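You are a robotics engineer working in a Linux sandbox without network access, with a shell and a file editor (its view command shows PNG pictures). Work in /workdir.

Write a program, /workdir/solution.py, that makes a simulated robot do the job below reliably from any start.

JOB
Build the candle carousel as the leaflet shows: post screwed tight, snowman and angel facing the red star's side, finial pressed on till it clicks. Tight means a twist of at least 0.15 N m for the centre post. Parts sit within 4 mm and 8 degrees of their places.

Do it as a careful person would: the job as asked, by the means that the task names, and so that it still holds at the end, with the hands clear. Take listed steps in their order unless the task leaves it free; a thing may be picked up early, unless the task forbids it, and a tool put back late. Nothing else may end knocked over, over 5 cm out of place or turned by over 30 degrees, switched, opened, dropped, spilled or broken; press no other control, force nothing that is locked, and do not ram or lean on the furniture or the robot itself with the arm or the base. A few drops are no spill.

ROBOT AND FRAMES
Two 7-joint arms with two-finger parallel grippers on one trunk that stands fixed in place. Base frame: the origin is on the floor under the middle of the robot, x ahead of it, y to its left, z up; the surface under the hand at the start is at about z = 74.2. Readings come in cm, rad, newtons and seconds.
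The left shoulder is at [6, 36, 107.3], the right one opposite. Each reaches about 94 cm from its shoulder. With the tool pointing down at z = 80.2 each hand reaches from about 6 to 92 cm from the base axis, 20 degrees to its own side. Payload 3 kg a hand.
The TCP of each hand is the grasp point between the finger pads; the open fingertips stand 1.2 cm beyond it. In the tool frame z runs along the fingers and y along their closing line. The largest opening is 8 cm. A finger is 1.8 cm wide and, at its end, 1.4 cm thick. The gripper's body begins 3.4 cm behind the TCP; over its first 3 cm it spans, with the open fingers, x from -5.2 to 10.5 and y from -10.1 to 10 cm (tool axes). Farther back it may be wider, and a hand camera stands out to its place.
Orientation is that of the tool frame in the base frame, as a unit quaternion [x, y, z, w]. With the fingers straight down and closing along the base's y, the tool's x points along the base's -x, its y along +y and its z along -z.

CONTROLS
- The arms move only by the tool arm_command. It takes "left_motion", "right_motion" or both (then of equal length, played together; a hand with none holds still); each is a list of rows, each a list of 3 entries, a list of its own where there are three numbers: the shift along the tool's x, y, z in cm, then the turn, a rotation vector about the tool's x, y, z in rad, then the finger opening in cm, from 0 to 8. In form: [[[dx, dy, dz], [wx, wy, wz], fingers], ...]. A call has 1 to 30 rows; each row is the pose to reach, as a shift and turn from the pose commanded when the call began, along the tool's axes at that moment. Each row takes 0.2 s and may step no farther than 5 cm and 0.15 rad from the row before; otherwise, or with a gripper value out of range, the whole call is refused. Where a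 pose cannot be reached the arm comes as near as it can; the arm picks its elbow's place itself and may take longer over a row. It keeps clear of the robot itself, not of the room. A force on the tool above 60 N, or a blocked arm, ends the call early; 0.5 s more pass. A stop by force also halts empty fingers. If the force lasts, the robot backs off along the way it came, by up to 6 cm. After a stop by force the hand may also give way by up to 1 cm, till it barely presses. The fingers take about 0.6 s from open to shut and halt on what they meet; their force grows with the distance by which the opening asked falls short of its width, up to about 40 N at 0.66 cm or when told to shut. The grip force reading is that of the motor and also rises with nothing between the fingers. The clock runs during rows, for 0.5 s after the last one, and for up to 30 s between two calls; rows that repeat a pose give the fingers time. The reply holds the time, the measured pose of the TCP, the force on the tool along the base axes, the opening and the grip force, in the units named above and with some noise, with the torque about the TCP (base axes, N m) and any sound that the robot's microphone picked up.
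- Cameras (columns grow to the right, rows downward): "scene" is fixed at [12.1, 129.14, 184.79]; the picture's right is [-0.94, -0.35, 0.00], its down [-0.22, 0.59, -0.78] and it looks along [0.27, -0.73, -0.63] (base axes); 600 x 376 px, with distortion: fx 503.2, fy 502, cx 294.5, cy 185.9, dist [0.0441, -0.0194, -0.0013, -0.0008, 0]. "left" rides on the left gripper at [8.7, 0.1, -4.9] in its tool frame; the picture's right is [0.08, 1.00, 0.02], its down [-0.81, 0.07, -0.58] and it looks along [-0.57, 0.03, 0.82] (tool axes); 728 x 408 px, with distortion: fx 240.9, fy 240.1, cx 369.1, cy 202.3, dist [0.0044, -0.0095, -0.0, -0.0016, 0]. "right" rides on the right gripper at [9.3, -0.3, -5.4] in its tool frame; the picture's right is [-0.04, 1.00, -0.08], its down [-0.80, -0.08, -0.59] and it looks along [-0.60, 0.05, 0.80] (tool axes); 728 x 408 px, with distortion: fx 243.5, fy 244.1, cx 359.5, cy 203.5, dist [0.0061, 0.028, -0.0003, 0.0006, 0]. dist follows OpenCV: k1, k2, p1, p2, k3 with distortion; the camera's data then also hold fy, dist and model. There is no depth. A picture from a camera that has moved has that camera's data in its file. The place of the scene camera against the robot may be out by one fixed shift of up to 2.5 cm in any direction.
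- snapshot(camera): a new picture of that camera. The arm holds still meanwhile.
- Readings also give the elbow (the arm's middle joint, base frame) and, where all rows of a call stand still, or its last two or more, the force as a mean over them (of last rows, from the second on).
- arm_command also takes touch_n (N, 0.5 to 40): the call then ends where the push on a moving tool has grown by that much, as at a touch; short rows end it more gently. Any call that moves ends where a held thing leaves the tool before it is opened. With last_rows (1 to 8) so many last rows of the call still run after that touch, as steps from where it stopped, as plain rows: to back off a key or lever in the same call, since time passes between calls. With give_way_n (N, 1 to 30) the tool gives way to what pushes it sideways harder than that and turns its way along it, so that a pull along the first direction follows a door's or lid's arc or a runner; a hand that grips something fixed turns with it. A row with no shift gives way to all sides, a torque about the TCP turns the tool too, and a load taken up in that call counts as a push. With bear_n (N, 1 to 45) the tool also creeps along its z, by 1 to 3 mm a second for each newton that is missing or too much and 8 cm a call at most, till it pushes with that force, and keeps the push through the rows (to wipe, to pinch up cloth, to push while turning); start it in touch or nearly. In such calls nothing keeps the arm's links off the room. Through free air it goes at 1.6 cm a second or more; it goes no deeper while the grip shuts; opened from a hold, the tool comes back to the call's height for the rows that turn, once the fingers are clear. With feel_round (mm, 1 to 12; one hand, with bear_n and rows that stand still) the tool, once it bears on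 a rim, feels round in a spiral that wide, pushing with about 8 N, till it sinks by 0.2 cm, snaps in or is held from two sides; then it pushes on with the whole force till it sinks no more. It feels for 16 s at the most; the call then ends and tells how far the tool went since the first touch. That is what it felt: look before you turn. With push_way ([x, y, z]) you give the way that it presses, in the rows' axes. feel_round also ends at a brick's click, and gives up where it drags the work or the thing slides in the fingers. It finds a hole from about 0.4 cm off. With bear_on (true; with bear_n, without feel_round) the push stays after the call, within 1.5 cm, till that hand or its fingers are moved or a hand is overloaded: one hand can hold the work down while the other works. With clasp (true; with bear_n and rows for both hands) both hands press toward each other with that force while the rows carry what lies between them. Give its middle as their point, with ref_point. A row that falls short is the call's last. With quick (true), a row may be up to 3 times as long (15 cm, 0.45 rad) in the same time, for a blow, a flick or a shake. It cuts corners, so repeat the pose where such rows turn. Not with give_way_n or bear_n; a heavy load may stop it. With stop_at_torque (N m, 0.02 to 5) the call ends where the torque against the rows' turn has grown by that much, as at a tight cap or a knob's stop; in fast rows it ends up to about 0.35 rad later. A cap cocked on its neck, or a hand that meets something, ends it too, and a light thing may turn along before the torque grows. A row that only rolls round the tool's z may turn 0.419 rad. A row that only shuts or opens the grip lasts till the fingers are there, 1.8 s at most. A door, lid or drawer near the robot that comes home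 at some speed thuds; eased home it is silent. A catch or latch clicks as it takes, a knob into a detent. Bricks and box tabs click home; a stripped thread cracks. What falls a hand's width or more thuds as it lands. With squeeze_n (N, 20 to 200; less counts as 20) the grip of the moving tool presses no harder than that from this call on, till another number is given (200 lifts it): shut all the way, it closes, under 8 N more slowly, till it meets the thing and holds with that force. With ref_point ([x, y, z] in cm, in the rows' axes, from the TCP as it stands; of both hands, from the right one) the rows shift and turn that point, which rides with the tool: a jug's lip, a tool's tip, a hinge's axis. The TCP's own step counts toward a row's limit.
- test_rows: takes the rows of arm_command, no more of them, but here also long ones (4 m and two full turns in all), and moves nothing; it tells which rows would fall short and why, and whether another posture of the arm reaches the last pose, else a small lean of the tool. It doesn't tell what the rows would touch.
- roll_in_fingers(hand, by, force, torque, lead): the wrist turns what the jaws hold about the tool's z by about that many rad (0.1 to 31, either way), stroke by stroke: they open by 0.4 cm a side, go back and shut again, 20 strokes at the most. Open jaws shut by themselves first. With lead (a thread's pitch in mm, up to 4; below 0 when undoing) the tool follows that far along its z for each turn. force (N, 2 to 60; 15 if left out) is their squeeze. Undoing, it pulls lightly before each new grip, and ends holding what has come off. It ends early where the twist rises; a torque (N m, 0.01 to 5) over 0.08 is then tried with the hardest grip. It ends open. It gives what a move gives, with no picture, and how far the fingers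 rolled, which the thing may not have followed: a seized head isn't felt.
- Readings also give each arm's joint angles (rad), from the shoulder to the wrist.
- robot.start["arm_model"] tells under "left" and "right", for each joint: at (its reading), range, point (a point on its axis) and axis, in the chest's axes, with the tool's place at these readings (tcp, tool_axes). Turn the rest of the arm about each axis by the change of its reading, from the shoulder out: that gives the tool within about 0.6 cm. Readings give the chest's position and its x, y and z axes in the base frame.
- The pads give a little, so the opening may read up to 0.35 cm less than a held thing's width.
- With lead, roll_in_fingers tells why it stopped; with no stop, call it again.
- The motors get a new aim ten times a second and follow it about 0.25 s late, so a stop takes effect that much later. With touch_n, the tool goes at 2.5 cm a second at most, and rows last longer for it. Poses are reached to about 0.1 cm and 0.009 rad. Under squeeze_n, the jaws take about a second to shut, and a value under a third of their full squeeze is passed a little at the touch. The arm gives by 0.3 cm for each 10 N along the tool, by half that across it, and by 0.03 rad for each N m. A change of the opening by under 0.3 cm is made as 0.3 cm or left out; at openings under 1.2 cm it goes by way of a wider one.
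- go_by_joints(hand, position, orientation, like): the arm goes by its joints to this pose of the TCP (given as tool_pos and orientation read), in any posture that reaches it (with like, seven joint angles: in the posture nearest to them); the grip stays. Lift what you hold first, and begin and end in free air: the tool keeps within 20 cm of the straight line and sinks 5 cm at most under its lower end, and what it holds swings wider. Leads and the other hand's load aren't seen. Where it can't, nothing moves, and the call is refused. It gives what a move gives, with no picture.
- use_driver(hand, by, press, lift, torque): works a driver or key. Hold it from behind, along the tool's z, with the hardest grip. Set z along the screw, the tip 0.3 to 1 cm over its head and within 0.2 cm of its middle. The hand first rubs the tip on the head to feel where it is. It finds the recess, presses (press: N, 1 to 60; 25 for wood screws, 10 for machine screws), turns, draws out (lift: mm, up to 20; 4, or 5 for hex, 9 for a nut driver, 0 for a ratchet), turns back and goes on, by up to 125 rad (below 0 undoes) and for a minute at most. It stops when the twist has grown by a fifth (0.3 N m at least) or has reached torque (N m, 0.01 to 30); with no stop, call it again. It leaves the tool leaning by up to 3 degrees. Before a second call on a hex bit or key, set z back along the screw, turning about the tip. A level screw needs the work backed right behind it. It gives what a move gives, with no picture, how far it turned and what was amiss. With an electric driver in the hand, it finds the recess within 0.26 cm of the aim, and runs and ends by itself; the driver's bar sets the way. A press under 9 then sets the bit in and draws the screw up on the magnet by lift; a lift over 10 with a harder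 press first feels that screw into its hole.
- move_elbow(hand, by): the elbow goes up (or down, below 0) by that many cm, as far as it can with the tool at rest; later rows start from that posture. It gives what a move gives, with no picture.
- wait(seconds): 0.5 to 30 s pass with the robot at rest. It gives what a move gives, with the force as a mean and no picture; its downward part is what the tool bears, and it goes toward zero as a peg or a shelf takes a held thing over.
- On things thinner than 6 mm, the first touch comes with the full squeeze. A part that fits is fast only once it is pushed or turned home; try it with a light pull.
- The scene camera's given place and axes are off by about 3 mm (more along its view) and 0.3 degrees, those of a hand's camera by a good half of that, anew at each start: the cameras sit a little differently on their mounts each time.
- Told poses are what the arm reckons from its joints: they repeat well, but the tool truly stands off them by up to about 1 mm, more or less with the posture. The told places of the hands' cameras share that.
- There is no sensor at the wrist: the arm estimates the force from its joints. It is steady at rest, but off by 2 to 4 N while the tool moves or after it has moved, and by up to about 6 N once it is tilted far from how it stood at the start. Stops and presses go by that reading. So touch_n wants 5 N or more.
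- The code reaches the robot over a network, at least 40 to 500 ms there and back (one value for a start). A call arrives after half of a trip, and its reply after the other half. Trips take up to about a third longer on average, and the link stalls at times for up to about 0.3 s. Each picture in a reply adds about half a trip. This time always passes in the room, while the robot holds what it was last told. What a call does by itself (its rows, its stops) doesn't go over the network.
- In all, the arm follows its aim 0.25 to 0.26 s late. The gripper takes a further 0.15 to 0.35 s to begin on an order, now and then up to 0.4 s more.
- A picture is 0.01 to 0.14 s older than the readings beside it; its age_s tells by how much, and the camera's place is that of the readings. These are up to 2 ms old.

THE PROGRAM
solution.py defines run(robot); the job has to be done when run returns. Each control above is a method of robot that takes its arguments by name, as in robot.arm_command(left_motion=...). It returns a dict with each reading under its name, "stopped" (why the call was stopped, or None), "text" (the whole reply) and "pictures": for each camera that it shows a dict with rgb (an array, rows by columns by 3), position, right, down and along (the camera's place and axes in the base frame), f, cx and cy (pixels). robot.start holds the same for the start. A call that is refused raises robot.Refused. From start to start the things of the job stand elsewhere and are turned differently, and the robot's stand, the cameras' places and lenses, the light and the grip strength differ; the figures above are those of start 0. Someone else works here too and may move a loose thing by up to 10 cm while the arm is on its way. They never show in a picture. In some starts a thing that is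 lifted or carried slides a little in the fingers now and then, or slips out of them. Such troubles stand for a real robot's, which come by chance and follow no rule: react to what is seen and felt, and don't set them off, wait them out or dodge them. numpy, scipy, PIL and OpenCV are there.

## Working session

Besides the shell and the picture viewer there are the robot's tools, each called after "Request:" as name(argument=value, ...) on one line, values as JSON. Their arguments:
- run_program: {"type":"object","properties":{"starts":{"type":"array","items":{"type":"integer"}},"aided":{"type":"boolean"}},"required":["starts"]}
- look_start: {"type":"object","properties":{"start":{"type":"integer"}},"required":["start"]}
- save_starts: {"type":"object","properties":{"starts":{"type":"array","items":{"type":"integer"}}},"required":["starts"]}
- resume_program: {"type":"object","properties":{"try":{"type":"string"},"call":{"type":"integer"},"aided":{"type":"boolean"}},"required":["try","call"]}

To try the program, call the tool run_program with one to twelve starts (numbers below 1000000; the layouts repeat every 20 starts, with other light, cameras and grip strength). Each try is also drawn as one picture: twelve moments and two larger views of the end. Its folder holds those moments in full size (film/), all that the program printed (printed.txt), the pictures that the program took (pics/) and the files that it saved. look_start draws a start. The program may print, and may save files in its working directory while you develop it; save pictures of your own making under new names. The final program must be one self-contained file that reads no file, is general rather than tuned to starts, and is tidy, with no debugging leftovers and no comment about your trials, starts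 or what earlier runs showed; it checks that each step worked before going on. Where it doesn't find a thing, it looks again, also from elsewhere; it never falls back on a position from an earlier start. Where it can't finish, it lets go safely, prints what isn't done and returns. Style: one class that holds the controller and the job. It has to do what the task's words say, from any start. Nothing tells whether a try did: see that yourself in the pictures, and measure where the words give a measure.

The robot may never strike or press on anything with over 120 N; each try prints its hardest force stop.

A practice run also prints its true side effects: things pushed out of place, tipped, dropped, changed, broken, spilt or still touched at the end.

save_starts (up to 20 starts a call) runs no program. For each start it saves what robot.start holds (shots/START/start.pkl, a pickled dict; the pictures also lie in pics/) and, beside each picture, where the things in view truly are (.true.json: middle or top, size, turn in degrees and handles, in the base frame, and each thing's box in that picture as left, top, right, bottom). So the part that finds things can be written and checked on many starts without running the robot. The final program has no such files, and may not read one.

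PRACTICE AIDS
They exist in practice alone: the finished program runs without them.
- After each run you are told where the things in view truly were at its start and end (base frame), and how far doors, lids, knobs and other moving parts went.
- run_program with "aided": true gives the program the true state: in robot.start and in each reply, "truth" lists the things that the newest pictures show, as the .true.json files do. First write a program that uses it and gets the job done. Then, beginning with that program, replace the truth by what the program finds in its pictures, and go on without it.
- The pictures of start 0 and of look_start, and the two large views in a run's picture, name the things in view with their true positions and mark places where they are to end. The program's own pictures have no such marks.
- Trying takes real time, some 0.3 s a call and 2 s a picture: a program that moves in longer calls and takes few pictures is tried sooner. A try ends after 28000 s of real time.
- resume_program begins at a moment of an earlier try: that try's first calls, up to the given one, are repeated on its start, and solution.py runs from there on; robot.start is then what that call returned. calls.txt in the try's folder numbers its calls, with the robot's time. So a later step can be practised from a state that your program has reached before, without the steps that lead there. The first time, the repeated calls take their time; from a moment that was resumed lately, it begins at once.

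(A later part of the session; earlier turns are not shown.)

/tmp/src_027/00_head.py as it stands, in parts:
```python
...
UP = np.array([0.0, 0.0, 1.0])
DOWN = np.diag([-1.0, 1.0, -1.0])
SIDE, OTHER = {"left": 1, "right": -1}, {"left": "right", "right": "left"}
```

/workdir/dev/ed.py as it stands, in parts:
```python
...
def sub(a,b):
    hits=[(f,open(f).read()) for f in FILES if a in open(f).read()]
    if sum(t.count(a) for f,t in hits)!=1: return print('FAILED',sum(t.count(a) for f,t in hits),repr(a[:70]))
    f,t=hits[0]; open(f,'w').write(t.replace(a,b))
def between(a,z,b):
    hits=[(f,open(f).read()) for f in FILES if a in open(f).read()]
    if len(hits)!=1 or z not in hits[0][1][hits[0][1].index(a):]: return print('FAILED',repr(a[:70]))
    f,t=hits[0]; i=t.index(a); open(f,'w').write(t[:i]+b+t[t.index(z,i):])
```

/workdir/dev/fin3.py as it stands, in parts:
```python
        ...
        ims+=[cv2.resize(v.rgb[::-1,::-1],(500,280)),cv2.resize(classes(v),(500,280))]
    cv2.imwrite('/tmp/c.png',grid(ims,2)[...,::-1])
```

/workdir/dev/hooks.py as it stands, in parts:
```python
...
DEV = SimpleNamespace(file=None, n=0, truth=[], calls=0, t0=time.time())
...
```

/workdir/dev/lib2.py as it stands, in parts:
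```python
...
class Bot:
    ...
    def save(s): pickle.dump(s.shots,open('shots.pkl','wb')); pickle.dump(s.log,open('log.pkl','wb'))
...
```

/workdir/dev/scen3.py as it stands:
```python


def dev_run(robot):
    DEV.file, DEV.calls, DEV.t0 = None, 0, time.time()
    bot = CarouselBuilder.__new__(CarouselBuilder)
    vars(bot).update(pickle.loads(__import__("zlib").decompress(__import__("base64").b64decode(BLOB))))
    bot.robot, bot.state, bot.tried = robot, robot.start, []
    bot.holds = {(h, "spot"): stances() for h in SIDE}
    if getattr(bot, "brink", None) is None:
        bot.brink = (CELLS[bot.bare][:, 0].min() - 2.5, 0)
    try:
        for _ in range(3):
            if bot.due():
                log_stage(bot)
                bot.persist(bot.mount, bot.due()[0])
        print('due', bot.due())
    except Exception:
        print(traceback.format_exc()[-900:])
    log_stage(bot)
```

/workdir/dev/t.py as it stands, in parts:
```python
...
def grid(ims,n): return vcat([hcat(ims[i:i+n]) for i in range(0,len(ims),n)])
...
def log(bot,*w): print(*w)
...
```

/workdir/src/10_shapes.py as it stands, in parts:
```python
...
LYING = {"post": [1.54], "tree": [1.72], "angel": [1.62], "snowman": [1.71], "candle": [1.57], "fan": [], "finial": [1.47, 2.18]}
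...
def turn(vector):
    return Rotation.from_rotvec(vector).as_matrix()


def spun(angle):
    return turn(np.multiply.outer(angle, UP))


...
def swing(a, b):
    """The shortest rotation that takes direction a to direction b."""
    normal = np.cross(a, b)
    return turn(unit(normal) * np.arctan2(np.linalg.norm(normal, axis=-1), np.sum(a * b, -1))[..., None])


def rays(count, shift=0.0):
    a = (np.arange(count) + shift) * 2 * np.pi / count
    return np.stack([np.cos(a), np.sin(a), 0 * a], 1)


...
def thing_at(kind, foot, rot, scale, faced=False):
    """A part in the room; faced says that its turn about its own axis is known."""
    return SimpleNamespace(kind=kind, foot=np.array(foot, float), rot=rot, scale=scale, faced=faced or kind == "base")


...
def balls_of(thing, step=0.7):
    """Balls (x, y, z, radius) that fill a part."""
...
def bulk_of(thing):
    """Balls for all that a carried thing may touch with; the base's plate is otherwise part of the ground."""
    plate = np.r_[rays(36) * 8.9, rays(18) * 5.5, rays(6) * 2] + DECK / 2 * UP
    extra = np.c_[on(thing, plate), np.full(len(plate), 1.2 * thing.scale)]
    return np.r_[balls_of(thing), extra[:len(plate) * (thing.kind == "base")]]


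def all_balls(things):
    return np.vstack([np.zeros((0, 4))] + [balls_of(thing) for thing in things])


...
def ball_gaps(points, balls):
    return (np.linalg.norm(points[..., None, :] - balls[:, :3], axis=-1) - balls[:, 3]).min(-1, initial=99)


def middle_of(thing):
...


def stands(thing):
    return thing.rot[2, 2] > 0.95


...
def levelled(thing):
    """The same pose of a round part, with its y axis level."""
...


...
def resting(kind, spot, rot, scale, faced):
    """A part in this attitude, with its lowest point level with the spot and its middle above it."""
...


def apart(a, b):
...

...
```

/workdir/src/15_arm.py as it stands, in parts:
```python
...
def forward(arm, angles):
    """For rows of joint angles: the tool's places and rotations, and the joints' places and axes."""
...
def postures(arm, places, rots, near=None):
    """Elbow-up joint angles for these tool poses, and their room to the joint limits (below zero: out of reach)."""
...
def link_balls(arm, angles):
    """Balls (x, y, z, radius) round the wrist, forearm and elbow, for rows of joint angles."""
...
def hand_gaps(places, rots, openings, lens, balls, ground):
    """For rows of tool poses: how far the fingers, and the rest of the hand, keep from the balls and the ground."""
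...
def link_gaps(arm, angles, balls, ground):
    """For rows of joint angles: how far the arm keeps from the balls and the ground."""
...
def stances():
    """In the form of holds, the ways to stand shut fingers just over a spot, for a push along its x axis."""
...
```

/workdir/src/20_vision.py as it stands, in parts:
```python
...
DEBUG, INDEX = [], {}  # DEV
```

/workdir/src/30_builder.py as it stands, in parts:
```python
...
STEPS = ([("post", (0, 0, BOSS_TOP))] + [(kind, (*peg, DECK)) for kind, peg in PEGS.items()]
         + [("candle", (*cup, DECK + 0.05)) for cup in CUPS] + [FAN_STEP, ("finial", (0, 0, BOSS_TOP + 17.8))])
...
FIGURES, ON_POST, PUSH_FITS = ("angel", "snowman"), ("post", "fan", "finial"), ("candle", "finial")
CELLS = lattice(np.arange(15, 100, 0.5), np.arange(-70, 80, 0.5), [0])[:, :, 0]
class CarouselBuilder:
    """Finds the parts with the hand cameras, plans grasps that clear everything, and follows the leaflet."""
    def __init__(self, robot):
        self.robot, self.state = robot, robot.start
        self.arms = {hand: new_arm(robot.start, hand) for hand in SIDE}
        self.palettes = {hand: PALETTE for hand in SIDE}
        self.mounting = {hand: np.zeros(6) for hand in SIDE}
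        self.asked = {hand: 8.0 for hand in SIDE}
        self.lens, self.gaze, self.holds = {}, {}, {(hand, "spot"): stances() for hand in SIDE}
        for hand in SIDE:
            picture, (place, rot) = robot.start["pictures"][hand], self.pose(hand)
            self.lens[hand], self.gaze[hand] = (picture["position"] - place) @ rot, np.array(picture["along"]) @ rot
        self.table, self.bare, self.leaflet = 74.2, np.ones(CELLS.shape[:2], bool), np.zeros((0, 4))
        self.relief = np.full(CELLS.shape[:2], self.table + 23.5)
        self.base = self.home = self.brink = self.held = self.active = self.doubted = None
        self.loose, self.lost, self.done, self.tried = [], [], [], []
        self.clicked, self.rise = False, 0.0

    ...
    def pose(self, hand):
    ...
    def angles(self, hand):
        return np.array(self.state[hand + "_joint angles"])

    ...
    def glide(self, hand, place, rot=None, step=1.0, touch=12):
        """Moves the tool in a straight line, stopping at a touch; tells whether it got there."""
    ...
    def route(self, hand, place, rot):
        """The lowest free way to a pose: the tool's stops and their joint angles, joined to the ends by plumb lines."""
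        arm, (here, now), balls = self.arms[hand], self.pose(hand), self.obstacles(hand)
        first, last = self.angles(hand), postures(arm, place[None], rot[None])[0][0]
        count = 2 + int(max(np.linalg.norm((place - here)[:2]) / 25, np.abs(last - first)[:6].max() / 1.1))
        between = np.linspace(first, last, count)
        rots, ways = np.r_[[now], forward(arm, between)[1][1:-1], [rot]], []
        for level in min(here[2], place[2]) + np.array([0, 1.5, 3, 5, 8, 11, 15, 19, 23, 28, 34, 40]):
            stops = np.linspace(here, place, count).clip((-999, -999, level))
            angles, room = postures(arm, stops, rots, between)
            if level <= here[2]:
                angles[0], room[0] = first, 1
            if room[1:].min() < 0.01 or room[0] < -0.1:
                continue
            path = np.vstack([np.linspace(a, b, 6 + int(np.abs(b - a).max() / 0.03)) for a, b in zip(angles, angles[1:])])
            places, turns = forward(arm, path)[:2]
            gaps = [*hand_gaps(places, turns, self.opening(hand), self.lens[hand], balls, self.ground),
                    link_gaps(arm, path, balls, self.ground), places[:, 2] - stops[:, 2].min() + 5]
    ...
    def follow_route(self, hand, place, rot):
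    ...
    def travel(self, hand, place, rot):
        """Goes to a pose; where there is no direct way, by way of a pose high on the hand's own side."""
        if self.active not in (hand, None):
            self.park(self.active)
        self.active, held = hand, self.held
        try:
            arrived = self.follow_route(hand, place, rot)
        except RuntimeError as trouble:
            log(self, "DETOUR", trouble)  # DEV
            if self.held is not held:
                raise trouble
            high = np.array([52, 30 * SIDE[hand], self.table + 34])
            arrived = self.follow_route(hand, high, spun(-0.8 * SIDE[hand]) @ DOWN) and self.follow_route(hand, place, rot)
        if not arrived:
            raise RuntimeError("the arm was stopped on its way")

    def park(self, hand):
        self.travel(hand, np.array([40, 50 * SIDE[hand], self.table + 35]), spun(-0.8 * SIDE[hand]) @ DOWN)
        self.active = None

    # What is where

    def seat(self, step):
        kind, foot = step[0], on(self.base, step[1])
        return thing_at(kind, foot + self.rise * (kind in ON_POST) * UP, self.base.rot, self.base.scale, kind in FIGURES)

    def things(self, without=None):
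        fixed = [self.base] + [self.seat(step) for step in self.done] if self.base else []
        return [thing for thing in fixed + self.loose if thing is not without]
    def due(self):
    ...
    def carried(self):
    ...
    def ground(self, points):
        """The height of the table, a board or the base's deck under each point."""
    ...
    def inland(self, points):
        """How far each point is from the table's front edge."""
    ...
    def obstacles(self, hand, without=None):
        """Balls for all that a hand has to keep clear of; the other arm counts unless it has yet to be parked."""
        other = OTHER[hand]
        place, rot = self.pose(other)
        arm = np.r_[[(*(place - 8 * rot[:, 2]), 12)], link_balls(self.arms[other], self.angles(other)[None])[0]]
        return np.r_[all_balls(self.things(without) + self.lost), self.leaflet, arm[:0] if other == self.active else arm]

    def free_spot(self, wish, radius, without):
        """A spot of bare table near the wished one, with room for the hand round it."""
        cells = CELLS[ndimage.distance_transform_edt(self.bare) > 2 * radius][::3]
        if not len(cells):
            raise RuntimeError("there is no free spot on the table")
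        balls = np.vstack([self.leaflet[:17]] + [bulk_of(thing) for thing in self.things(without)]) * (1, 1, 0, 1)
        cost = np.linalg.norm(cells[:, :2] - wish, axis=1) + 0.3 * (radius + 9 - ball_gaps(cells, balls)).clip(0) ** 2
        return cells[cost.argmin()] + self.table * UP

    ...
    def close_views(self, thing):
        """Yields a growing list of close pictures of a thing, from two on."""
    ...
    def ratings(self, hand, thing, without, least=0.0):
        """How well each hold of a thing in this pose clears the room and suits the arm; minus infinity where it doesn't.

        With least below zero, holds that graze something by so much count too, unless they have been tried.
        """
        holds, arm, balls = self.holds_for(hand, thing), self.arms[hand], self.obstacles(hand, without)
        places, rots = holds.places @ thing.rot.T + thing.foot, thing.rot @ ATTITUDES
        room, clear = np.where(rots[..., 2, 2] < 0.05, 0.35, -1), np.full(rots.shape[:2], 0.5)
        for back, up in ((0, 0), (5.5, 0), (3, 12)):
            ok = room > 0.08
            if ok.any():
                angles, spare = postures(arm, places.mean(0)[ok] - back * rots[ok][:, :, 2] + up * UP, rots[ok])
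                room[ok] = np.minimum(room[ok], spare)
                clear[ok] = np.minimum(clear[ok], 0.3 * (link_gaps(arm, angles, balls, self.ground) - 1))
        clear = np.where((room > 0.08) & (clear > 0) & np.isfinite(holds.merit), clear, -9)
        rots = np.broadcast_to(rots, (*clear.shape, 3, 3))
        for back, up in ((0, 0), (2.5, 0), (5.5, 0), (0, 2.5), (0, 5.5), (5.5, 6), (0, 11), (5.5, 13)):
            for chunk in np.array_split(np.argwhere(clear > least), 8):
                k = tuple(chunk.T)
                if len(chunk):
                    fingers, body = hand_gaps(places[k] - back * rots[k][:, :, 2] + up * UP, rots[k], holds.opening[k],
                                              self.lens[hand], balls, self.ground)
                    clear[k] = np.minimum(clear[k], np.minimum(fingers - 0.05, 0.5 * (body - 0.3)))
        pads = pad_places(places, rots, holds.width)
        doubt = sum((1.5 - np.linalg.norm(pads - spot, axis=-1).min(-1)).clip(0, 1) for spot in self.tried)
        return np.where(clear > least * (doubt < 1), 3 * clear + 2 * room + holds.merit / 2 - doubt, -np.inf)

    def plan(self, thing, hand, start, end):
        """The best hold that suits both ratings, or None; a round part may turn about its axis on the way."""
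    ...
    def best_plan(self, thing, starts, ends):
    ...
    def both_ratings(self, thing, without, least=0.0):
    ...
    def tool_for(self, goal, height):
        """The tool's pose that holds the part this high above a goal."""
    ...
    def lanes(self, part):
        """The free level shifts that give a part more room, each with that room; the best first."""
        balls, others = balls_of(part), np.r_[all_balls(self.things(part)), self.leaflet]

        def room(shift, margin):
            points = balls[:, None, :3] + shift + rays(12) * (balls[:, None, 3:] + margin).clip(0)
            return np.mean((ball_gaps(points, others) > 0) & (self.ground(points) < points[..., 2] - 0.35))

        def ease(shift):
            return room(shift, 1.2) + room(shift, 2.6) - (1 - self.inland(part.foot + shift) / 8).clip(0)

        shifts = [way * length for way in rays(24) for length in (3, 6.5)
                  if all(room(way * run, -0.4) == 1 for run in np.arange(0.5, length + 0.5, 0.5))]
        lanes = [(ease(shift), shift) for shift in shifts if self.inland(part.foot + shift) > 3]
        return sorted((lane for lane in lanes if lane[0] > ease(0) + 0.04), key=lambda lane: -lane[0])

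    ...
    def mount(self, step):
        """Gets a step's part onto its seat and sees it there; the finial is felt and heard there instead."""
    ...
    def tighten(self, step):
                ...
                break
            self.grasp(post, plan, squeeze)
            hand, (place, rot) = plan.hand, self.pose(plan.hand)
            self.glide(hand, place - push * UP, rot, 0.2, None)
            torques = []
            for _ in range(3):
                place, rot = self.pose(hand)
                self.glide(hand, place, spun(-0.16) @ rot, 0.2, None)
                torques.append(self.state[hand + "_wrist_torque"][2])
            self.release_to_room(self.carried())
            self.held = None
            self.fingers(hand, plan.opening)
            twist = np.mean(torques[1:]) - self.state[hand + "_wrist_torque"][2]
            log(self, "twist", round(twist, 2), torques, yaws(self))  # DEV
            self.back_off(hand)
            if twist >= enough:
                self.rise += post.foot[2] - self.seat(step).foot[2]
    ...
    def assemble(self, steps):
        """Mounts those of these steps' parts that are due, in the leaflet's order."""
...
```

```bash
cd /workdir && cat dev/t.py dev/ed.py && ls runs/037_start1022 && grep "no way" runs/037_start1022/log.txt | head -2 | cut -c200-500
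```

```text
import sys,pickle,glob,time
sys.path.insert(0,'/workdir/dev')
import os
for f in sorted(glob.glob(os.environ.get('SRC','/workdir/src')+'/*.py')): exec(compile(open(f).read(),f,'exec'))
from cam import hcat,vcat,save
np.set_printoptions(precision=3, suppress=True, linewidth=200)
NOB=np.zeros((0,4))
def overlay(view,th,size=300,balls=NOB,pad=1.25):
    pts,ac,_=outline(th,view,balls)
    if len(pts)<3: return np.zeros((size,size,3),np.uint8)
    uv=project(view,pts); c=(uv.min(0)+uv.max(0))/2; w=max((uv.max(0)-uv.min(0)).max()*pad,10); k=size/w
    M=np.array([[-k,0,size/2+k*c[0]],[0,-k,size/2+k*c[1]]])
    im=cv2.warpAffine((255*(view.rgb/255.)**.7).astype(np.uint8),M,(size,size),flags=cv2.INTER_CUBIC)
    for q in uv@M[:,:2].T+M[:,2]: cv2.circle(im,(int(round(q[0])),int(round(q[1]))),1,(0,255,255),-1)
    return im
def grid(ims,n): return vcat([hcat(ims[i:i+n]) for i in range(0,len(ims),n)])
def survey(run,talk=True):
    S=pickle.load(open(f'/workdir/runs/{run}/shots.pkl','rb')); V=[]; T={}
    for s in S:
        h,p=list(s['pictures'].items())[0]; st=s['state']
        V.append(new_view(p,h,np.array(st[h+'_tool_pos']),Rotation.from_quat(st[h+'_orientation']).as_matrix(),st[h+'_gripper_width']))
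        for t in s['truth']:
            k=t['name'].split()[-1].replace('wheel','fan'); k=t['name'] if k=='board' else k
            T[(k,tuple(np.round(t['centre'][:2])) if k=='candle' else 0)]=t
    t=T['base',0]
    th=thing_at('base',[*t['centre'][:2],t['foot_top_z'][0]],spun(np.radians(t['yaw'])),t['size'][0]/20.1)
    tp=lattice(np.arange(38,80,3),np.arange(-45,56,3),[th.foot[2]]).reshape(-1,3)
    for v in V: classify(v,PALETTE,tp)
    th=fit(th,V,[],np.diag([1,1,1,0,0,.1,.05]))
    for h in SIDE:
        pal=learnt_palette([v for v in V if v.hand==h],th)
        for v in V:
            if v.hand==h: classify(v,pal,tp)
    th,E=calibrate(th,V)
    for v in V: remount(v,E[v.hand])
    if talk: print(run,th.foot-[*t['centre'][:2],t['foot_top_z'][0]],round(th.scale*20/t['size'][0],3),*[e*[1,1,1,57,57,57] for e in E.values()])
    return V,th,T
SHOW=np.array([(255,0,0),(0,200,0),(0,80,255),(255,255,255),(0,0,0),(255,230,0),(170,110,50),(90,110,120)])
def classes(v): return ((v.shares/255.@(SHOW-60)+60).clip(0,255)*(0.4+.6*v.open[...,None])).astype(np.uint8)[::-1,::-1]
exec(open('/workdir/dev/hooks.py').read())
from PIL import Image
def log(bot,*w): print(*w)
def records(run):
    d=sorted(glob.glob(f'/workdir/runs/{run}*'))[0]; R=[]
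    with open(d+'/views.pkl','rb') as f:
        try:
            while 1: R.append(pickle.load(f))
        except EOFError: pass
    P=sorted((p for p in glob.glob(d+'/pics/*.png') if '/000_' not in p),key=lambda p:int(p.split('/')[-1].split('_')[0]))
    for r,p in zip(R,P[len(P)-len(R):] if len(P)>len(R) else P): r['file']=p
    return {r['n']:r for r in R}
def bot_of(r):
    b=CarouselBuilder.__new__(CarouselBuilder); vars(b).update(pickle.loads(pickle.dumps(r['world']))); b.bare=np.ones(CELLS.shape[:2],bool); b.holds={}; b.lost=[]; b.tried=[]
    b.relief=np.full(CELLS.shape[:2],b.table)
    st=sorted(glob.glob(r['file'].split('/pics')[0]+'/stage_*.pkl'))
    if len(b.palettes['left'])>3: b.palettes={h:p[[7,6,8]]*[1,1.04,1.05] for h,p in b.palettes.items()}
    if st:
        s=pickle.load(open(st[0],'rb')); b.bare,b.relief,b.arms=s['bare'],s['relief'],s['arms']
    return b
def view_of(r,b=None):
    b=b or bot_of(r)
    v=new_view(dict(r['picture'],rgb=np.array(Image.open(r['file']).convert('RGB'))),r['hand'],*r['pose'],r['opening'])
    remount(v,b.mounting[r['hand']]); b.colour(v); v.n=r['n']; return v
import glob
FILES=sorted(glob.glob('/workdir/src/*.py'))
def sub(a,b):
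    hits=[(f,open(f).read()) for f in FILES if a in open(f).read()]
    if sum(t.count(a) for f,t in hits)!=1: return print('FAILED',sum(t.count(a) for f,t in hits),repr(a[:70]))
    f,t=hits[0]; open(f,'w').write(t.replace(a,b))
def between(a,z,b):
    hits=[(f,open(f).read()) for f in FILES if a in open(f).read()]
    if len(hits)!=1 or z not in hits[0][1][hits[0][1].index(a):]: return print('FAILED',repr(a[:70]))
    f,t=hits[0]; i=t.index(a); open(f,'w').write(t[:i]+b+t[t.index(z,i):])
calls.txt
film
film.png
log.txt
pics
printed.txt
solution.py
stage_105.pkl
stage_188.pkl
stage_228.pkl
stage_294.pkl
stage_491.pkl
views.pkl
p.float64(-5.8), np.float64(-4.7)] [ 39.99  50.01 108.38] [ 41.98 -27.42  80.22] [-0.37 -0.57 -0.02  2.59 -0.01  1.13 -1.18] [ 1.23  0.98 -0.07  1.3  -0.64  1.04 -1.08]
p.float64(-5.9), np.float64(-4.8)] [ 51.93  30.08 107.36] [ 41.98 -27.42  80.22] [ 0.12 -0.25  0.01  2.34  0.    1.06 -0.67] [ 1.23  0.98 -0.07  1.3  -0.64  1.04 -1.08]
```

```bash
cd /workdir && cat > /tmp/r1.py <<'EOF'
exec(open('/workdir/dev/t.py').read())
b=CarouselBuilder.__new__(CarouselBuilder); vars(b).update(pickle.load(open('runs/037_start1022/stage_491.pkl','rb'))); b.holds={}
print(b.active,b.pose('left')[0],b.pose('right')[0])
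part=[p for p in b.loose if p.kind=='snowman'][0]; seat=b.seat(STEPS[3])
for act in ('right',None):
    b.active=act
    s,e=b.both_ratings(part,part),b.both_ratings(seat,part)
    for h in SIDE:
        p=b.plan(part,h,s[h],e[h]); print(act,h,p and (p.score,INDEX[p.score]))
b.active='right'; s,e=b.both_ratings(part,part),b.both_ratings(seat,part); p=b.plan(part,'left',s['left'],e['left']); b.active='left'
rot=part.rot@p.rot; place=part.rot@p.place+part.foot-5.5*rot[:,2]
hand='left'; arm=b.arms[hand]; here,now=b.pose(hand); balls=b.obstacles(hand); nb=len(all_balls(b.things()))
first,last=b.angles(hand),postures(arm,place[None],rot[None])[0][0]
count=2+int(max(np.linalg.norm((place-here)[:2])/25,np.abs(last-first)[:6].max()/1.1)); between=np.linspace(first,last,count)
rots=np.r_[[now],forward(arm,between)[1][1:-1],[rot]]
for level in place[2]+np.array([0,8,11,15,19,23,28]):
    stops=np.linspace(here,place,count).clip((-999,-999,level)); angles,room=postures(arm,stops,rots,between)
    path=np.vstack([np.linspace(a,c,6+int(np.abs(c-a).max()/.03)) for a,c in zip(angles,angles[1:])]); pl,tu=forward(arm,path)[:2]
    out=[]
    for name,bb in (('things',balls[:nb]),('arm',balls[nb:])):
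        g=np.array([*hand_gaps(pl,tu,4,b.lens[hand],bb,b.ground),link_gaps(arm,path,bb,b.ground)]); i,j=np.unravel_index(g.argmin(),g.shape); out+=[name,i,round(g.min(),1),pl[j].round(0)]
    print(round(level),*out)
EOF
python /tmp/r1.py
```

```text
None [ 40.05  49.96 108.33] [ 39.96 -50.02 108.38]
right left (np.float64(3.3634316318740374), (np.int64(4), np.int64(6), np.int64(17)))
right right (np.float64(2.7922806298232774), (np.int64(7), np.int64(4), np.int64(9)))
None left (np.float64(3.2938343668703225), (np.int64(4), np.int64(6), np.int64(17)))
None right (np.float64(2.7922806298232774), (np.int64(7), np.int64(4), np.int64(9)))
80 things 0 -0.3 [42.  2. 92.] arm 0 5.4 [ 42. -27.  80.]
88 things 0 -0.3 [42.  1. 92.] arm 2 3.9 [ 42. -27.  88.]
91 things 0 0.0 [42.  0. 93.] arm 2 2.9 [ 42. -27.  91.]
95 things 0 0.8 [42.  2. 96.] arm 1 0.7 [ 42. -27.  95.]
99 things 0 4.7 [ 42.   2. 100.] arm 1 -1.1 [ 42. -27.  99.]
103 things 0 8.7 [ 42.   2. 104.] arm 1 -2.2 [ 42. -27. 103.]
108 things 0 9.0 [ 40.  50. 108.] arm 2 -4.3 [ 42. -27. 108.]
```

```bash
cd /workdir && cp -r src /tmp/src_037 && cat > /tmp/e1.py <<'EOF'
exec(open('/workdir/dev/ed.py').read())
sub('''        for level in min(here[2], place[2]) + np.array([0, 1.5, 3, 5, 8, 11, 15, 19, 23, 28, 34, 40]):
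            stops = np.linspace(here, place, count).clip((-999, -999, level))
''','''        levels = min(here[2], place[2]) + np.array([0, 1.5, 3, 5, 8, 11, 15, 19, 23, 28, 34, 40])
        for plumb, level in itertools.product((99, 7), levels):
            stops = np.linspace(here, place, count).clip((-999, -999, level))
            stops[[0, -1]] = np.minimum(stops[[0, -1]], [here + plumb * UP, place + plumb * UP])
''')
between('''        self.active, held = hand, self.held
        try:''','''    # What is where''','''        self.active, held = hand, self.held
        high = np.array([52, 30 * SIDE[hand], self.table + 34]), self.parking(hand)[1]
        for stops in ([(place, rot)], [high, (place, rot)]):
            try:
                if all(self.follow_route(hand, *stop) for stop in stops):
                    return
                reason = "the arm was stopped on its way"
                break
            except RuntimeError as trouble:
                log(self, "DETOUR", trouble)  # DEV
                if self.held is not held:
                    raise
                reason = str(trouble)
        self.unreached.append((hand, place, rot))
        raise RuntimeError(reason)

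    def parking(self, hand):
        return np.array([40, 50 * SIDE[hand], self.table + 35]), spun(-0.8 * SIDE[hand]) @ DOWN

    def park(self, hand):
        self.travel(hand, *self.parking(hand))
        self.active = None

''')
between('''        """Balls for all that a hand has to keep clear of;''','''    def free_spot''','''        """Balls for all that a hand has to keep clear of, with the other arm where it will be by then."""
        other = OTHER[hand]
        (place, rot), angles = self.pose(other), self.angles(other)[None]
        if other == self.active:
            place, rot = self.parking(other)
            angles = postures(self.arms[other], place[None], rot[None])[0]
        arm = np.r_[[(*(place - 8 * rot[:, 2]), 12)], link_balls(self.arms[other], angles)[0]]
        return np.r_[all_balls(self.things(without) + self.lost), self.leaflet, arm]

''')
sub("self.loose, self.lost, self.done, self.tried = [], [], [], []","self.loose, self.lost, self.done, self.tried, self.unreached = [], [], [], [], []")
sub('''        return np.where(clear > least * (doubt < 1), 3 * clear + 2 * room + holds.merit / 2 - doubt, -np.inf)
''','''        balks = sum((np.linalg.norm(places - place, axis=-1) < 9) & (np.sum(rots * rot, (-2, -1)) > 2.6)
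                    for name, place, rot in self.unreached if name == hand)
        score = 3 * clear + 2 * room + holds.merit / 2 - doubt - 2 * balks
        return np.where((clear > least * (doubt < 1)) & (balks < 2), score, -np.inf)
''')
EOF
python /tmp/e1.py && sed -i 's/b.lost=\[\]; b.tried=\[\]/b.lost=[]; b.tried=[]; b.unreached=[]/' dev/t.py && sed -i 's/bot.robot, bot.state, bot.tried = robot, robot.start, \[\]/bot.robot, bot.state, bot.tried, bot.unreached = robot, robot.start, [], []/' dev/scen3.py && cat > /tmp/r2.py <<'EOF'
exec(open('/workdir/dev/t.py').read())
b=CarouselBuilder.__new__(CarouselBuilder); vars(b).update(pickle.load(open('runs/037_start1022/stage_491.pkl','rb'))); b.holds={}; b.unreached=[]
part=[p for p in b.loose if p.kind=='snowman'][0]; seat=b.seat(STEPS[3])
for k in range(3):
    b.active='right'; s,e=b.both_ratings(part,part),b.both_ratings(seat,part); p=b.best_plan(part,s,e); print(p.hand,p.score,INDEX[p.score]); p=b.plan(part,'left',s['left'],e['left'])
    if not p: break
    print(' left',p.score,INDEX[p.score]); b.active='left'
    rot=part.rot@p.rot; place=part.rot@p.place+part.foot-5.5*rot[:,2]
    t=time.time(); print(b.route('left',place,rot)[0],time.time()-t)
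    b.unreached.append(('left',place,rot))
EOF
python /tmp/r2.py; cat dev/mock.py | head -80
```

```text
right 2.7922806298232774 (np.int64(7), np.int64(4), np.int64(9))
 left 3.2810739105771556 (np.int64(4), np.int64(6), np.int64(17))
[[ 40.05  49.96 108.33]
 [ 40.53  30.63 101.31]
 [ 41.01  11.3   99.26]
 [ 41.48  -8.04  99.26]
 [ 41.96 -27.37  87.26]] 0.5526895523071289
right 2.7922806298232774 (np.int64(7), np.int64(4), np.int64(9))
 left 3.0007203162405904 (np.int64(7), np.int64(3), np.int64(21))
[[ 40.05  49.96 108.33]
 [ 41.93  25.66  99.97]
 [ 43.8    1.36  98.25]
 [ 45.68 -22.95  98.25]] 0.18091702461242676
right 2.7922806298232774 (np.int64(7), np.int64(4), np.int64(9))
 left 2.4365222537477145 (np.int64(6), np.int64(12), np.int64(15))
[[ 40.05  49.96 108.33]
 [ 40.23  31.15 101.35]
 [ 40.42  12.33  95.42]
 [ 40.6   -6.48  95.42]
 [ 40.79 -25.29  95.42]] 0.19597530364990234
exec(open('/workdir/dev/t.py').read())
def log(*a): pass
class Done(Exception): pass
class Mock(CarouselBuilder):
    def inspect(self,p): return True
    def carry(self,thing,goal,plan):
        self.moves.append('%s%s w%d l%.0f s%.1f'%(thing.kind[0],'S' if stands(goal) else 'L',plan.index[0],np.degrees(LEANS[plan.index[1]]),plan.score))
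        self.forget(thing); g=thing_at(goal.kind,goal.foot,goal.rot@plan.spin,goal.scale,goal.kind=='angel' or goal.kind=='snowman' and stands(goal))
        self.loose.append(g if g.faced else levelled(g))
def trial(r,part,step):
    b=bot_of(r); b.__class__=Mock; b.holds=HOLDS; b.moves=[]; b.relief=np.maximum(b.relief,b.table+0.9*b.base.scale*ndimage.binary_dilation(b.relief>b.table+.5))
    b.loose=[t for t in b.loose if t.kind!=part.kind or t.kind=='candle']+[part]
    for k in range(6):
        p=[t for t in b.loose if t.kind==part.kind][-1]
        try: plan=b.plan_for(p,b.seat(step),k==0)
        except RuntimeError as e: return b.moves+['FAIL']
        if plan: return b.moves+['seat w%d l%.0f s%.1f'%(plan.index[0],np.degrees(LEANS[plan.index[1]]),plan.score)]
    return b.moves+['LOOP']
HOLDS={}
def at_stage(run,k):
    R=records(run); return next(r for r in R.values() if len(r['world']['done'])==k and r['n']>60)
if __name__=='__main__':
    rnd=np.random.default_rng(int(sys.argv[2]))
    if sys.argv[1]=='angel':
        r=at_stage('019_start20',2); w=r['world']; a=[t for t in w['loose'] if t.kind=='angel'][0]
        for roll in (-65,-50,-40,-30,-20,0,25,35,45,180):
            rot=spun(rnd.uniform(0,6.3))@turn([0,1.62,0])@spun(np.radians(90+roll))
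            t=time.time(); print(roll,trial(r,resting('angel',np.array([61,-33,w['table']]),rot,a.scale,True),STEPS[2]),round(time.time()-t),flush=True)
    else:
        for run in ('019_start26','019_start28','019_start15','019_start23'):
            HOLDS.clear(); R=records(run)
            for k in (1,2,3,8,9):
                r=[r for r in R.values() if len(r['world']['done'])==k and r['world']['held']][0]; r=R[max(n for n in R if n<r['n'])]
                p=[t for t in r['world']['loose'] if t.kind==STEPS[k][0]][0]
                t=time.time(); print(run[-2:],p.kind,trial(r,p,STEPS[k]),round(time.time()-t),flush=True)
```

```bash
cd /workdir && nproc && free -g | head -2 && for d in runs/0{2[2-6],37}_*; do f=$(ls $d | grep stage_ | sort -t_ -k2 -n | head -1); [ -n "$f" ] && echo -n "$d/$f "; done | wc -w; grep -n "def longest_slide" -A6 src/20_vision.py; python - <<'EOF'
import pickle,glob
for r in ('022','023','024','025','026','037'):
    fs=sorted(glob.glob(f'/workdir/runs/{r}_*/stage_*.pkl'))
    if fs: s=pickle.load(open(fs[0],'rb')); print(r,len(set(f.split('/')[3] for f in fs)),sorted(s))
print(s['state'])
EOF
```

```text
2
               total        used        free      shared  buff/cache   available
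Mem:               3           0           3           0           0           3
38
502:def longest_slide(part):
503-    return 3.0 if part.kind == "candle" else 2.2
504-
505-
506-def slid(part, view, tool_place, tool_rot):
507-    """Where a view shows a held part, which can slide between the pads and swivel a little."""
508-    def settled(guess, play):
022 12 ['active', 'arms', 'asked', 'bare', 'base', 'clicked', 'done', 'doubted', 'gaze', 'held', 'home', 'leaflet', 'lens', 'loose', 'lost', 'mounting', 'palettes', 'relief', 'rise', 'state', 'table']
024 1 ['active', 'arms', 'asked', 'bare', 'base', 'clicked', 'done', 'doubted', 'gaze', 'held', 'home', 'leaflet', 'lens', 'loose', 'lost', 'mounting', 'palettes', 'relief', 'rise', 'state', 'table']Traceback (most recent call last):
  File "<stdin>", line 4, in <module>
EOFError: Ran out of input
```

```bash
cd /workdir && cat > dev/mock4.py <<'EOF'
"""Whole job on a kinematic stand-in with perfect sight: mock4.py FIRST LAST DROPRATE"""
exec(open('/workdir/dev/t.py').read())
import io,contextlib,traceback
LOG=[]
def log(bot,*w): LOG.append(' '.join(str(x) for x in w))
def log_fit(*a): pass
def log_call(*a): pass
def log_stage(b): pass
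def yaws(b): return ''
def fit(thing,*a,**k): return thing
def outline(*a): return [[]]
def edge_match(*a): return 1
def rated(t,*a): t.match=t.paint=1; return t
class Fake:
    class Refused(Exception): pass
    def __init__(s,b): s.b=b
    def set(s,hand,place,rot,near,width=None):
        b=s.b; st=dict(b.state,stopped=None); a,room=postures(b.arms[hand],place[None],rot[None],near[None])
        if room[0]<-0.1: log(b,'LIMIT',round(room[0],2),place)
        st.update({hand+'_tool_pos':place,hand+'_orientation':Rotation.from_matrix(rot).as_quat(),hand+'_joint angles':a[0]})
        if width is not None: st[hand+'_gripper_width']=max(width,b.width if width==0 else 0)
        return st
    def go_by_joints(s,hand,position,like,orientation):
        b=s.b; before=b.held and b.carried()
        st=s.set(hand,np.array(position),Rotation.from_quat(orientation).as_matrix(),np.array(like))
        if b.held and b.held.kind not in('base','fan','post') and b.drops<2 and b.rnd.random()<DROP:
            b.drops+=1; st[hand+'_gripper_width']=0; f=b.rnd.random(); b.fall=middle_of(before)*f+(1-f)*np.array(position)
        return st
    def arm_command(s,**k):
        hand='left' if 'left_motion' in k else 'right'; sh,tw,w=k[hand+'_motion'][-1]; p,r=s.b.pose(hand)
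        return s.set(hand,p+r@sh,r@turn(tw),s.b.angles(hand),w)
    def roll_in_fingers(s,**k): return s.b.state
def scatter(b,part,spot,spread,lying):
    for k in range(300):
        p=spot+np.r_[b.rnd.normal(0,spread+k/50,2),0]; p[2]=b.ground(p)
        rot=spun(b.rnd.uniform(0,6.3))
        if lying: rot=rot@turn([0,b.rnd.choice(LYING[part.kind]),0])@spun(np.radians(90+b.rnd.choice([0,0,-55,55,180]))*(part.kind=='angel'))
        t=resting(part.kind,p,rot,part.scale,part.kind=='angel' or part.kind=='snowman' and not lying); bl=balls_of(t)
        rim=(bl[:,None,:3]+rays(8)*bl[:,None,3:]).reshape(-1,3)
        if (ball_gaps(bl[:,:3],np.r_[all_balls(b.things(part)),b.leaflet])-bl[:,3]).min()>0.05 and np.ptp(b.ground(rim))<0.1 and b.inland(rim).min()>1: return t
    return part
class Mock(CarouselBuilder):
    def look(s,hand): p,r=s.pose(hand); return SimpleNamespace(place=p+r@s.lens[hand],hand=hand)
    def track_base(s,*a): return True
    def inspect(s,part):
        next(itertools.islice(s.close_views(part),1,None))
        part.faced=part.kind=='angel' or part.kind=='snowman' and stands(part)
        if part.rot[2,2]>0.9: part.rot=swing(part.rot[:,2],UP)@part.rot; part.faced=part.kind in FIGURES
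        if not part.faced: vars(part).update(vars(levelled(part)))
        return True
    def check_hold(s): pass
    def release_to_room(s,thing,fallen=False):
        if fallen: thing=scatter(s,thing,s.fall,3,True); log(s,'FELL',thing.kind,middle_of(thing),'r %.1f'%np.linalg.norm((middle_of(thing)-s.base.foot)[:2]))
        super().release_to_room(thing)
    def grasp(s,thing,plan,*a): s.width=plan.width; super().grasp(thing,plan,*a)
    def shove(s,*a): s.width=0; super().shove(*a)
    def lower(s,goal,rim=0): s.glide(s.active,*s.tool_for(goal,0)); return 0
    def find_thread(s,goal,rim): s.lower(goal)
    def press(s,hand,force,**k): s.clicked=True
    def fingers(s,hand,opening,**k): super().fingers(hand,opening,**k); s.state[hand+'_wrist_torque']=[0,0,float(opening==0)]
STAGES=[]
for d in sorted(glob.glob('/workdir/runs/02[56]_*')+glob.glob('/workdir/runs/03[7-9]_*')+glob.glob('/workdir/runs/04*')):
    for f in sorted(glob.glob(d+'/stage_*.pkl'),key=lambda f:int(f.split('_')[-1][:-4]))[:1]:
        try:
            if not pickle.load(open(f,'rb'))['done']: STAGES.append(f)
        except EOFError: pass
STAGES=STAGES[:int(os.environ.get('NS',24))]
def make(seed):
    f=STAGES[seed%len(STAGES)]; b=Mock.__new__(Mock); vars(b).update(pickle.load(open(f,'rb')))
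    b.robot,b.rnd,b.drops,b.width,b.tried,b.unreached=Fake(b),np.random.default_rng(seed),0,0,[],[]; b.holds={(h,'spot'):stances() for h in SIDE}
    if getattr(b,'brink',None) is None: b.brink=(CELLS[b.bare][:,0].min()-2.5,0)
    for _ in range(50):
        base=thing_at('base',b.base.foot+np.r_[b.rnd.normal(0,(2.5,5)),0],spun(b.rnd.uniform(0,6.3)),b.base.scale); bl=bulk_of(base)
        if (ball_gaps(bl[:,:3],all_balls(b.loose))-bl[:,3]).min()>1 and b.inland(base.foot)>11: b.base=base; break
    for k in b.rnd.choice(len(b.loose),2):
        p=b.loose[k]
        if p.kind in('tree','angel','snowman','finial'): b.loose[k]=scatter(b,p,middle_of(p),4,b.rnd.random()<0.5)
    return f,b
if __name__=='__main__':
  DROP=float(sys.argv[3])
  for seed in range(int(sys.argv[1]),int(sys.argv[2])):
    f,b=make(seed); LOG.clear(); out=io.StringIO(); t=time.time()
    with contextlib.redirect_stdout(out):
        try: b.assemble(STEPS)
        except RuntimeError: pass
        except Exception: print('CRASH',traceback.format_exc()[-600:])
    open(f'/tmp/mock/{seed}.txt','w').write('\n'.join(LOG)+'\n'+out.getvalue())
    if b.due(): pickle.dump({k:v for k,v in vars(b).items() if k not in('robot','holds')},open(f'/tmp/mock/{seed}.pkl','wb'))
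    print(seed,f.split('/')[3][4:],'FAIL '+b.due()[0][0] if b.due() else 'ok',round(time.time()-t),'drops',b.drops,'limits',sum('LIMIT' in l for l in LOG),sorted(set(l[9:45] for l in out.getvalue().split('\n') if l.startswith(('Trouble','CRASH')) and 'slipped' not in l)),flush=True)
EOF
mkdir -p /tmp/mock; export OMP_NUM_THREADS=1 OPENBLAS_NUM_THREADS=1; (timeout 500 python dev/mock4.py 0 3 0.05 > /tmp/m_a.txt 2>&1 &) ; timeout 500 python dev/mock4.py 12 15 0.05; cat /tmp/m_a.txt
```

```text
12 start1013 FAIL finial 139 drops 1 limits 0 ['the fingers missed the tip of the fi']
13 start1015 FAIL finial 140 drops 1 limits 0 ['the fingers missed the tip of the fi']
14 start1016 FAIL finial 168 drops 2 limits 0 ['the fingers missed the tip of the fi']
0 start63 FAIL finial 122 drops 2 limits 0 ['the fingers missed the tip of the fi']
1 start64 FAIL finial 123 drops 2 limits 0 ['the fingers missed the tip of the fi']
2 start65 FAIL finial 100 drops 0 limits 0 ['the fingers missed the tip of the fi']
```

```bash
cd /workdir && python - <<'EOF'
t=open('dev/mock4.py').read()
t=t.replace("    def check_hold(s): pass\n","    def check_hold(s): pass\n    def glide(s,hand,place,rot=None,step=1.0,touch=12): return step!=0.15 and super().glide(hand,place,rot,step,touch)\n")
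open('dev/mock4.py','w').write(t)
EOF
rm -rf /tmp/src_m; cp -r src /tmp/src_m; export SRC=/tmp/src_m OMP_NUM_THREADS=1 OPENBLAS_NUM_THREADS=1; python dev/mock4.py 0 24 0.05 > /tmp/m_a.txt 2>&1 & 
cd /workdir; export SRC=/tmp/src_m OMP_NUM_THREADS=1 OPENBLAS_NUM_THREADS=1; python dev/mock4.py 24 48 0.05 > /tmp/m_b.txt 2>&1; wait; cat /tmp/m_a.txt /tmp/m_b.txt | grep -v "ok.*limits 0 \[\]"; cat /tmp/m_a.txt /tmp/m_b.txt | wc -l
```

```text
Still running in the background as job /tmp/bash_jobs.1000/875308eb32c0 (pid 11729).
```

```bash
cd /workdir; cat /tmp/m_a.txt /tmp/m_b.txt | grep -v "ok.*limits 0 \[\]"; cat /tmp/m_a.txt /tmp/m_b.txt | wc -l; pgrep -f mock4 | wc -l
```

```text
4 start68 FAIL angel 12 drops 0 limits 0 ['nts[..., None, :], [COLOURS.index(co']
6 start73 ok 84 drops 1 limits 4 []
11 start97 FAIL finial 179 drops 0 limits 2 ['no camera gets to the base.', 'there is no free way for the arm.']
25 start64 FAIL snowman 311 drops 0 limits 0 ['there is no way to take the snowman.']
28 start68 FAIL angel 12 drops 0 limits 0 ['nts[..., None, :], [COLOURS.index(co']
37 start1015 FAIL finial 186 drops 2 limits 0 ['there is no way to take the finial.']
27
2
```

```bash
cd /workdir; tail -12 /tmp/mock/4.txt | cut -c1-200; echo ---; grep -n -B2 -A1 LIMIT /tmp/mock/6.txt | cut -c1-150; echo ---; grep -n -A14 "grasp fan" /tmp/mock/11.txt | sed 's/np.float64//g' | cut -c1-330| head -24; echo ---; cat /tmp/mock/25.txt | grep -v width | cut -c1-150 | tail -22 | head -12; echo ---; grep -A25 "FELL" /tmp/mock/37.txt | grep -v width| cut -c1-150 | tail -25
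```

```text
no way [] [ 52.   -30.   108.08] [ 43.01   0.91 102.08] [ 0.13 -0.26 -0.    2.33  0.    1.07 -0.67] [ 0.76 -0.02  0.03  2.23  0.    0.93  2.18]
DETOUR there is no free way for the arm
CRASH points[..., None, :], [COLOURS.index(colour) for colour in colours])
                  ~~~~~~~~^^^^^^^^^^^^^^^^^^^^^^^^^^^^^^^^^^^^^^^^^^^^^^^^^^^^^^^^^^^^^^^^^^^^^^^^^^^
  File "/tmp/src_m/20_vision.py", line 212, in share_at
    return share_in(view, project(view, points), colours)
                          ~~~~~~~^^^^^^^^^^^^^^
  File "/tmp/src_m/20_vision.py", line 4, in project
    c = (points - view.place).astype(np.float32) @ view.axes.T.astype(np.float32)
                                                   ^^^^^^^^^
AttributeError: 'types.SimpleNamespace' object has no attribute 'axes'

---
23-grasp angel left way 14 lean 35 score 3.27
24-width 1.9178582259874224 1.92 off [0. 0. 0.]
25:LIMIT -0.94 [44.64 14.81 87.19]
26:LIMIT -1.08 [44.64 14.81 83.71]
27-pressed [ 0. -0.  0.] [-0.9, 0.0, -0.4]
28:LIMIT -1.08 [44.64 14.81 83.71]
29:LIMIT -0.82 [42.48 17.11 88.21]
30-mount angel [ 0. -0.  0.] True 0.0
---
47:grasp fan left way 1 lean 0 score 4.23
48-width 1.9997891634788136 2.0 off [0. 0. 0.]
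49-mount fan [0. 0. 0.] True 0.0
50-mount finial [  8.54  15.05 -17.49] False 0.0
51-NUDGE finial left [-3.55  6.15  0.  ] [-0.18 -0.06  1.8 ] 1.7
52-mount finial [  5.52  20.28 -17.49] False 0.0
53-grasp finial left way 4 lean 105 score 1.4
54-width 1.9616979413173126 1.96 off [0. 0. 0.]
55-mount finial [  3.97  20.7  -18.76] False 0.0
56-grasp finial right way 5 lean 42 score 2.88
57-width 1.9616979413173126 1.96 off [0. 0. 0.]
58-no way [(-2.9), (-2.8), (-2.7), (-2.7), (-2.7), (-2.1), (-1.9), (-4.5), (-6.3), (-7.7), (-7.8), (-8.0), (-2.9), (-2.8), (-2.7), (-2.7), (-2.7), (-2.7), (-1.7), (-0.8), (-0.0), (-0.4), (-1.9), (-3.2)] [43.29 35.5  79.77] [41.01 13.9  99.5 ] [ 1.26  1.14 -0.11  1.09 -0.85  0.83 -1.35] [ 0.97  0.14  0.03  2.24  1.31  0.29 -1.64]
59-DETOUR there is no free way for the arm
60-no way [(-3.3), (-3.3), (-3.2), (-3.0), (-2.6), (-2.3), (-1.9), (-4.5), (-6.3), (-7.7), (-7.8), (-8.0), (-3.3), (-3.3), (-3.2), (-3.0), (-2.7), (-2.7), (-2.2), (-1.3), (-0.7), (-0.0), (-0.5), (-1.6)] [43.29 35.5  79.77] [ 52.   -30.   108.66] [ 1.26  1.14 -0.11  1.09 -0.85  0.83 -1.35] [ 0.13 -0.26 -0.    2.32  0.    1.09 -0.
61-DETOUR there is no free way for the arm
---
mount snowman [42.23  8.42 -0.39] False 0.0
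TROUBLE there is no way to take the snowman
mount snowman [42.23  8.42 -0.39] False 0.0
TROUBLE there is no way to take the snowman
mount snowman [42.23  8.42 -0.39] False 0.0
TROUBLE there is no way to take the snowman
mount snowman [42.23  8.42 -0.39] False 0.0
TROUBLE there is no way to take the snowman
mount snowman [42.23  8.42 -0.39] False 0.0
TROUBLE there is no way to take the snowman
mount snowman [42.23  8.42 -0.39] False 0.0
TROUBLE there is no way to take the snowman
---
mount candle [  2.99 -23.77  -1.69] False 0.0
grasp candle right way 5 lean 42 score 2.63
FELL candle [42.02 -7.15 74.67] r 14.1
DETOUR the candle slipped out of the fingers
TROUBLE the candle slipped out of the fingers
mount candle [-3.32 -1.35 -1.69] False 0.0
grasp candle right way 5 lean 42 score 2.63
pressed [0. 0. 0.] [0.4, 1.0, 0.7]
mount candle [0. 0. 0.] True 0.0
mount candle [ 25.17 -10.42  -1.54] False 0.0
grasp candle right way 0 lean 25 score 4.27
pressed [0. 0. 0.] [0.4, 1.0, 0.7]
mount candle [0. 0. 0.] True 0.0
mount fan [ 21.49  36.44 -17.24] False 0.0
grasp fan left way 0 lean 0 score 4.4
mount fan [0. 0. 0.] True 0.0
mount finial [ 13.84  27.36 -18.15] False 0.0
TROUBLE there is no way to take the finial
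mount finial [ 13.84  27.36 -18.15] False 0.0
TROUBLE there is no way to take the finial
mount finial [ 13.84  27.36 -18.15] False 0.0
TROUBLE there is no way to take the finial
mount finial [ 13.84  27.36 -18.15] False 0.0
TROUBLE there is no way to take the finial
mount finial [ 13.84  27.36 -18.15] False 0.0
```

```bash
cd /workdir; cat > dev/mockmap.py <<'EOF'
import sys
src=open('/workdir/dev/mock4.py').read().replace("if __name__=='__main__':","if 0:"); exec(src); DROP=0
def load(seed):
    b=Mock.__new__(Mock); vars(b).update(pickle.load(open(f'/tmp/mock/{seed}.pkl','rb'))); b.robot=Fake(b); b.holds={(h,'spot'):stances() for h in SIDE}
    return b,min([p for p in b.loose if p.kind==b.due()[0][0]],key=lambda p:apart(p,b.base))
def chart(b,part,half=16,k=12):
    c=middle_of(part); n=2*half*k; g=(half-np.arange(n)/k); P=np.stack([*np.meshgrid(c[0]+g,c[1]+g,indexing='ij'),np.zeros((n,n))],-1)
    im=np.repeat((60+(b.ground(P)-b.table)*40).clip(0,255).astype(np.uint8)[...,None],3,2); im[b.inland(P)<0]=0
    for balls,col in ((b.leaflet,(255,255,255)),(all_balls(b.things(part)),(0,200,255)),(balls_of(part),(255,200,0))):
        for x,y,z,r in balls: cv2.circle(im,(int((half-y+c[1])*k),int((half-x+c[0])*k)),int(r*k),col,1)
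    return im
if __name__=='__main__':
    ims=[]
    for seed in sys.argv[1:]:
        b,p=load(seed); print(seed,p.kind,middle_of(p),'tilt',round(np.degrees(np.arccos(p.rot[2,2]))),b.base.foot); ims.append(chart(b,p))
    Image.fromarray(grid(ims,3)).save('/tmp/c.png')
EOF
python dev/mockmap.py 25 37; cat /tmp/m_a.txt /tmp/m_b.txt | grep -v "ok.*limits 0 \[\]"; cat /tmp/m_a.txt /tmp/m_b.txt | wc -l
```

```text
25 snowman [88.5   1.04 74.68] tilt 98 [45.34  0.47 73.27]
37 finial [61.22 31.68 75.91] tilt 125 [47.81  5.68 73.95]
4 start68 FAIL angel 12 drops 0 limits 0 ['nts[..., None, :], [COLOURS.index(co']
6 start73 ok 84 drops 1 limits 4 []
11 start97 FAIL finial 179 drops 0 limits 2 ['no camera gets to the base.', 'there is no free way for the arm.']
25 start64 FAIL snowman 311 drops 0 limits 0 ['there is no way to take the snowman.']
28 start68 FAIL angel 12 drops 0 limits 0 ['nts[..., None, :], [COLOURS.index(co']
37 start1015 FAIL finial 186 drops 2 limits 0 ['there is no way to take the finial.']
29
```

View /tmp/c.png

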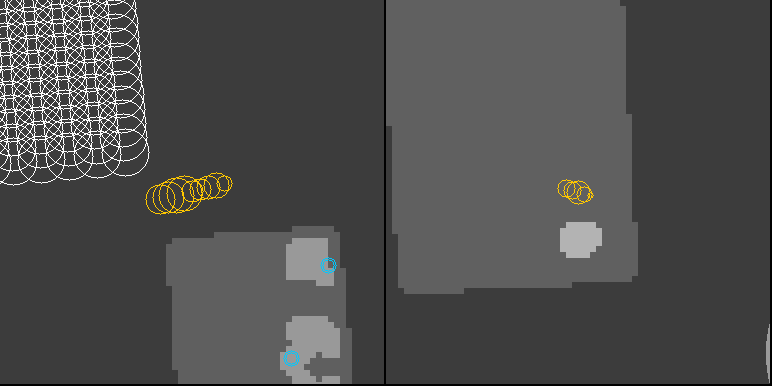

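```bash
cd /workdir; cat > /tmp/e2.py <<'EOF'
exec(open('/workdir/dev/ed.py').read())
sub('''        balls, others = balls_of(part), np.r_[all_balls(self.things(part)), self.leaflet]
''','''        balls, others = balls_of(part), np.r_[all_balls(self.things(part)), self.leaflet]
        balls[:, 2] = balls[:, 2].clip(middle_of(part)[2])
''')
sub('''        score = 3 * clear + 2 * room + holds.merit / 2 - doubt - 2 * balks
''','''        score = 3 * clear + 2 * room + holds.merit / 2 - doubt - 2 * balks - 0.2 * max(0, -SIDE[hand] * thing.foot[1] - 18)
''')
EOF
python /tmp/e2.py; cat > /tmp/r3.py <<'EOF'
import sys; seeds=sys.argv[1:]; __name__='x'
exec(open('/workdir/dev/mockmap.py').read())
for s in seeds:
    b,p=load(s); LOG.clear(); b.unreached=[]; b.tried=[]
    try: b.mount(b.due()[0])
    except RuntimeError as e: print(e)
    print(s,'\n'.join(l[:110] for l in LOG if 'width' not in l))
EOF
python /tmp/r3.py 37
```

```text
37 mount finial [ 13.84  27.36 -18.15] False 0.0
NUDGE finial left [1.8  3.12 0.  ] [0.  0.  1.5] 2.9
mount finial [ 15.37  30.01 -18.15] False 0.0
grasp finial left way 5 lean 90 score 3.17
mount finial [  0.45  22.32 -20.24] False 0.0
grasp finial left way 3 lean 50 score 2.24
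mount finial [0. 0. 0.] True 0.0
pushed 16 [0.  0.  0.4] [1.7, 0.7, 1.0] 0.6
mount finial [0. 0. 0.] True 0.0
```

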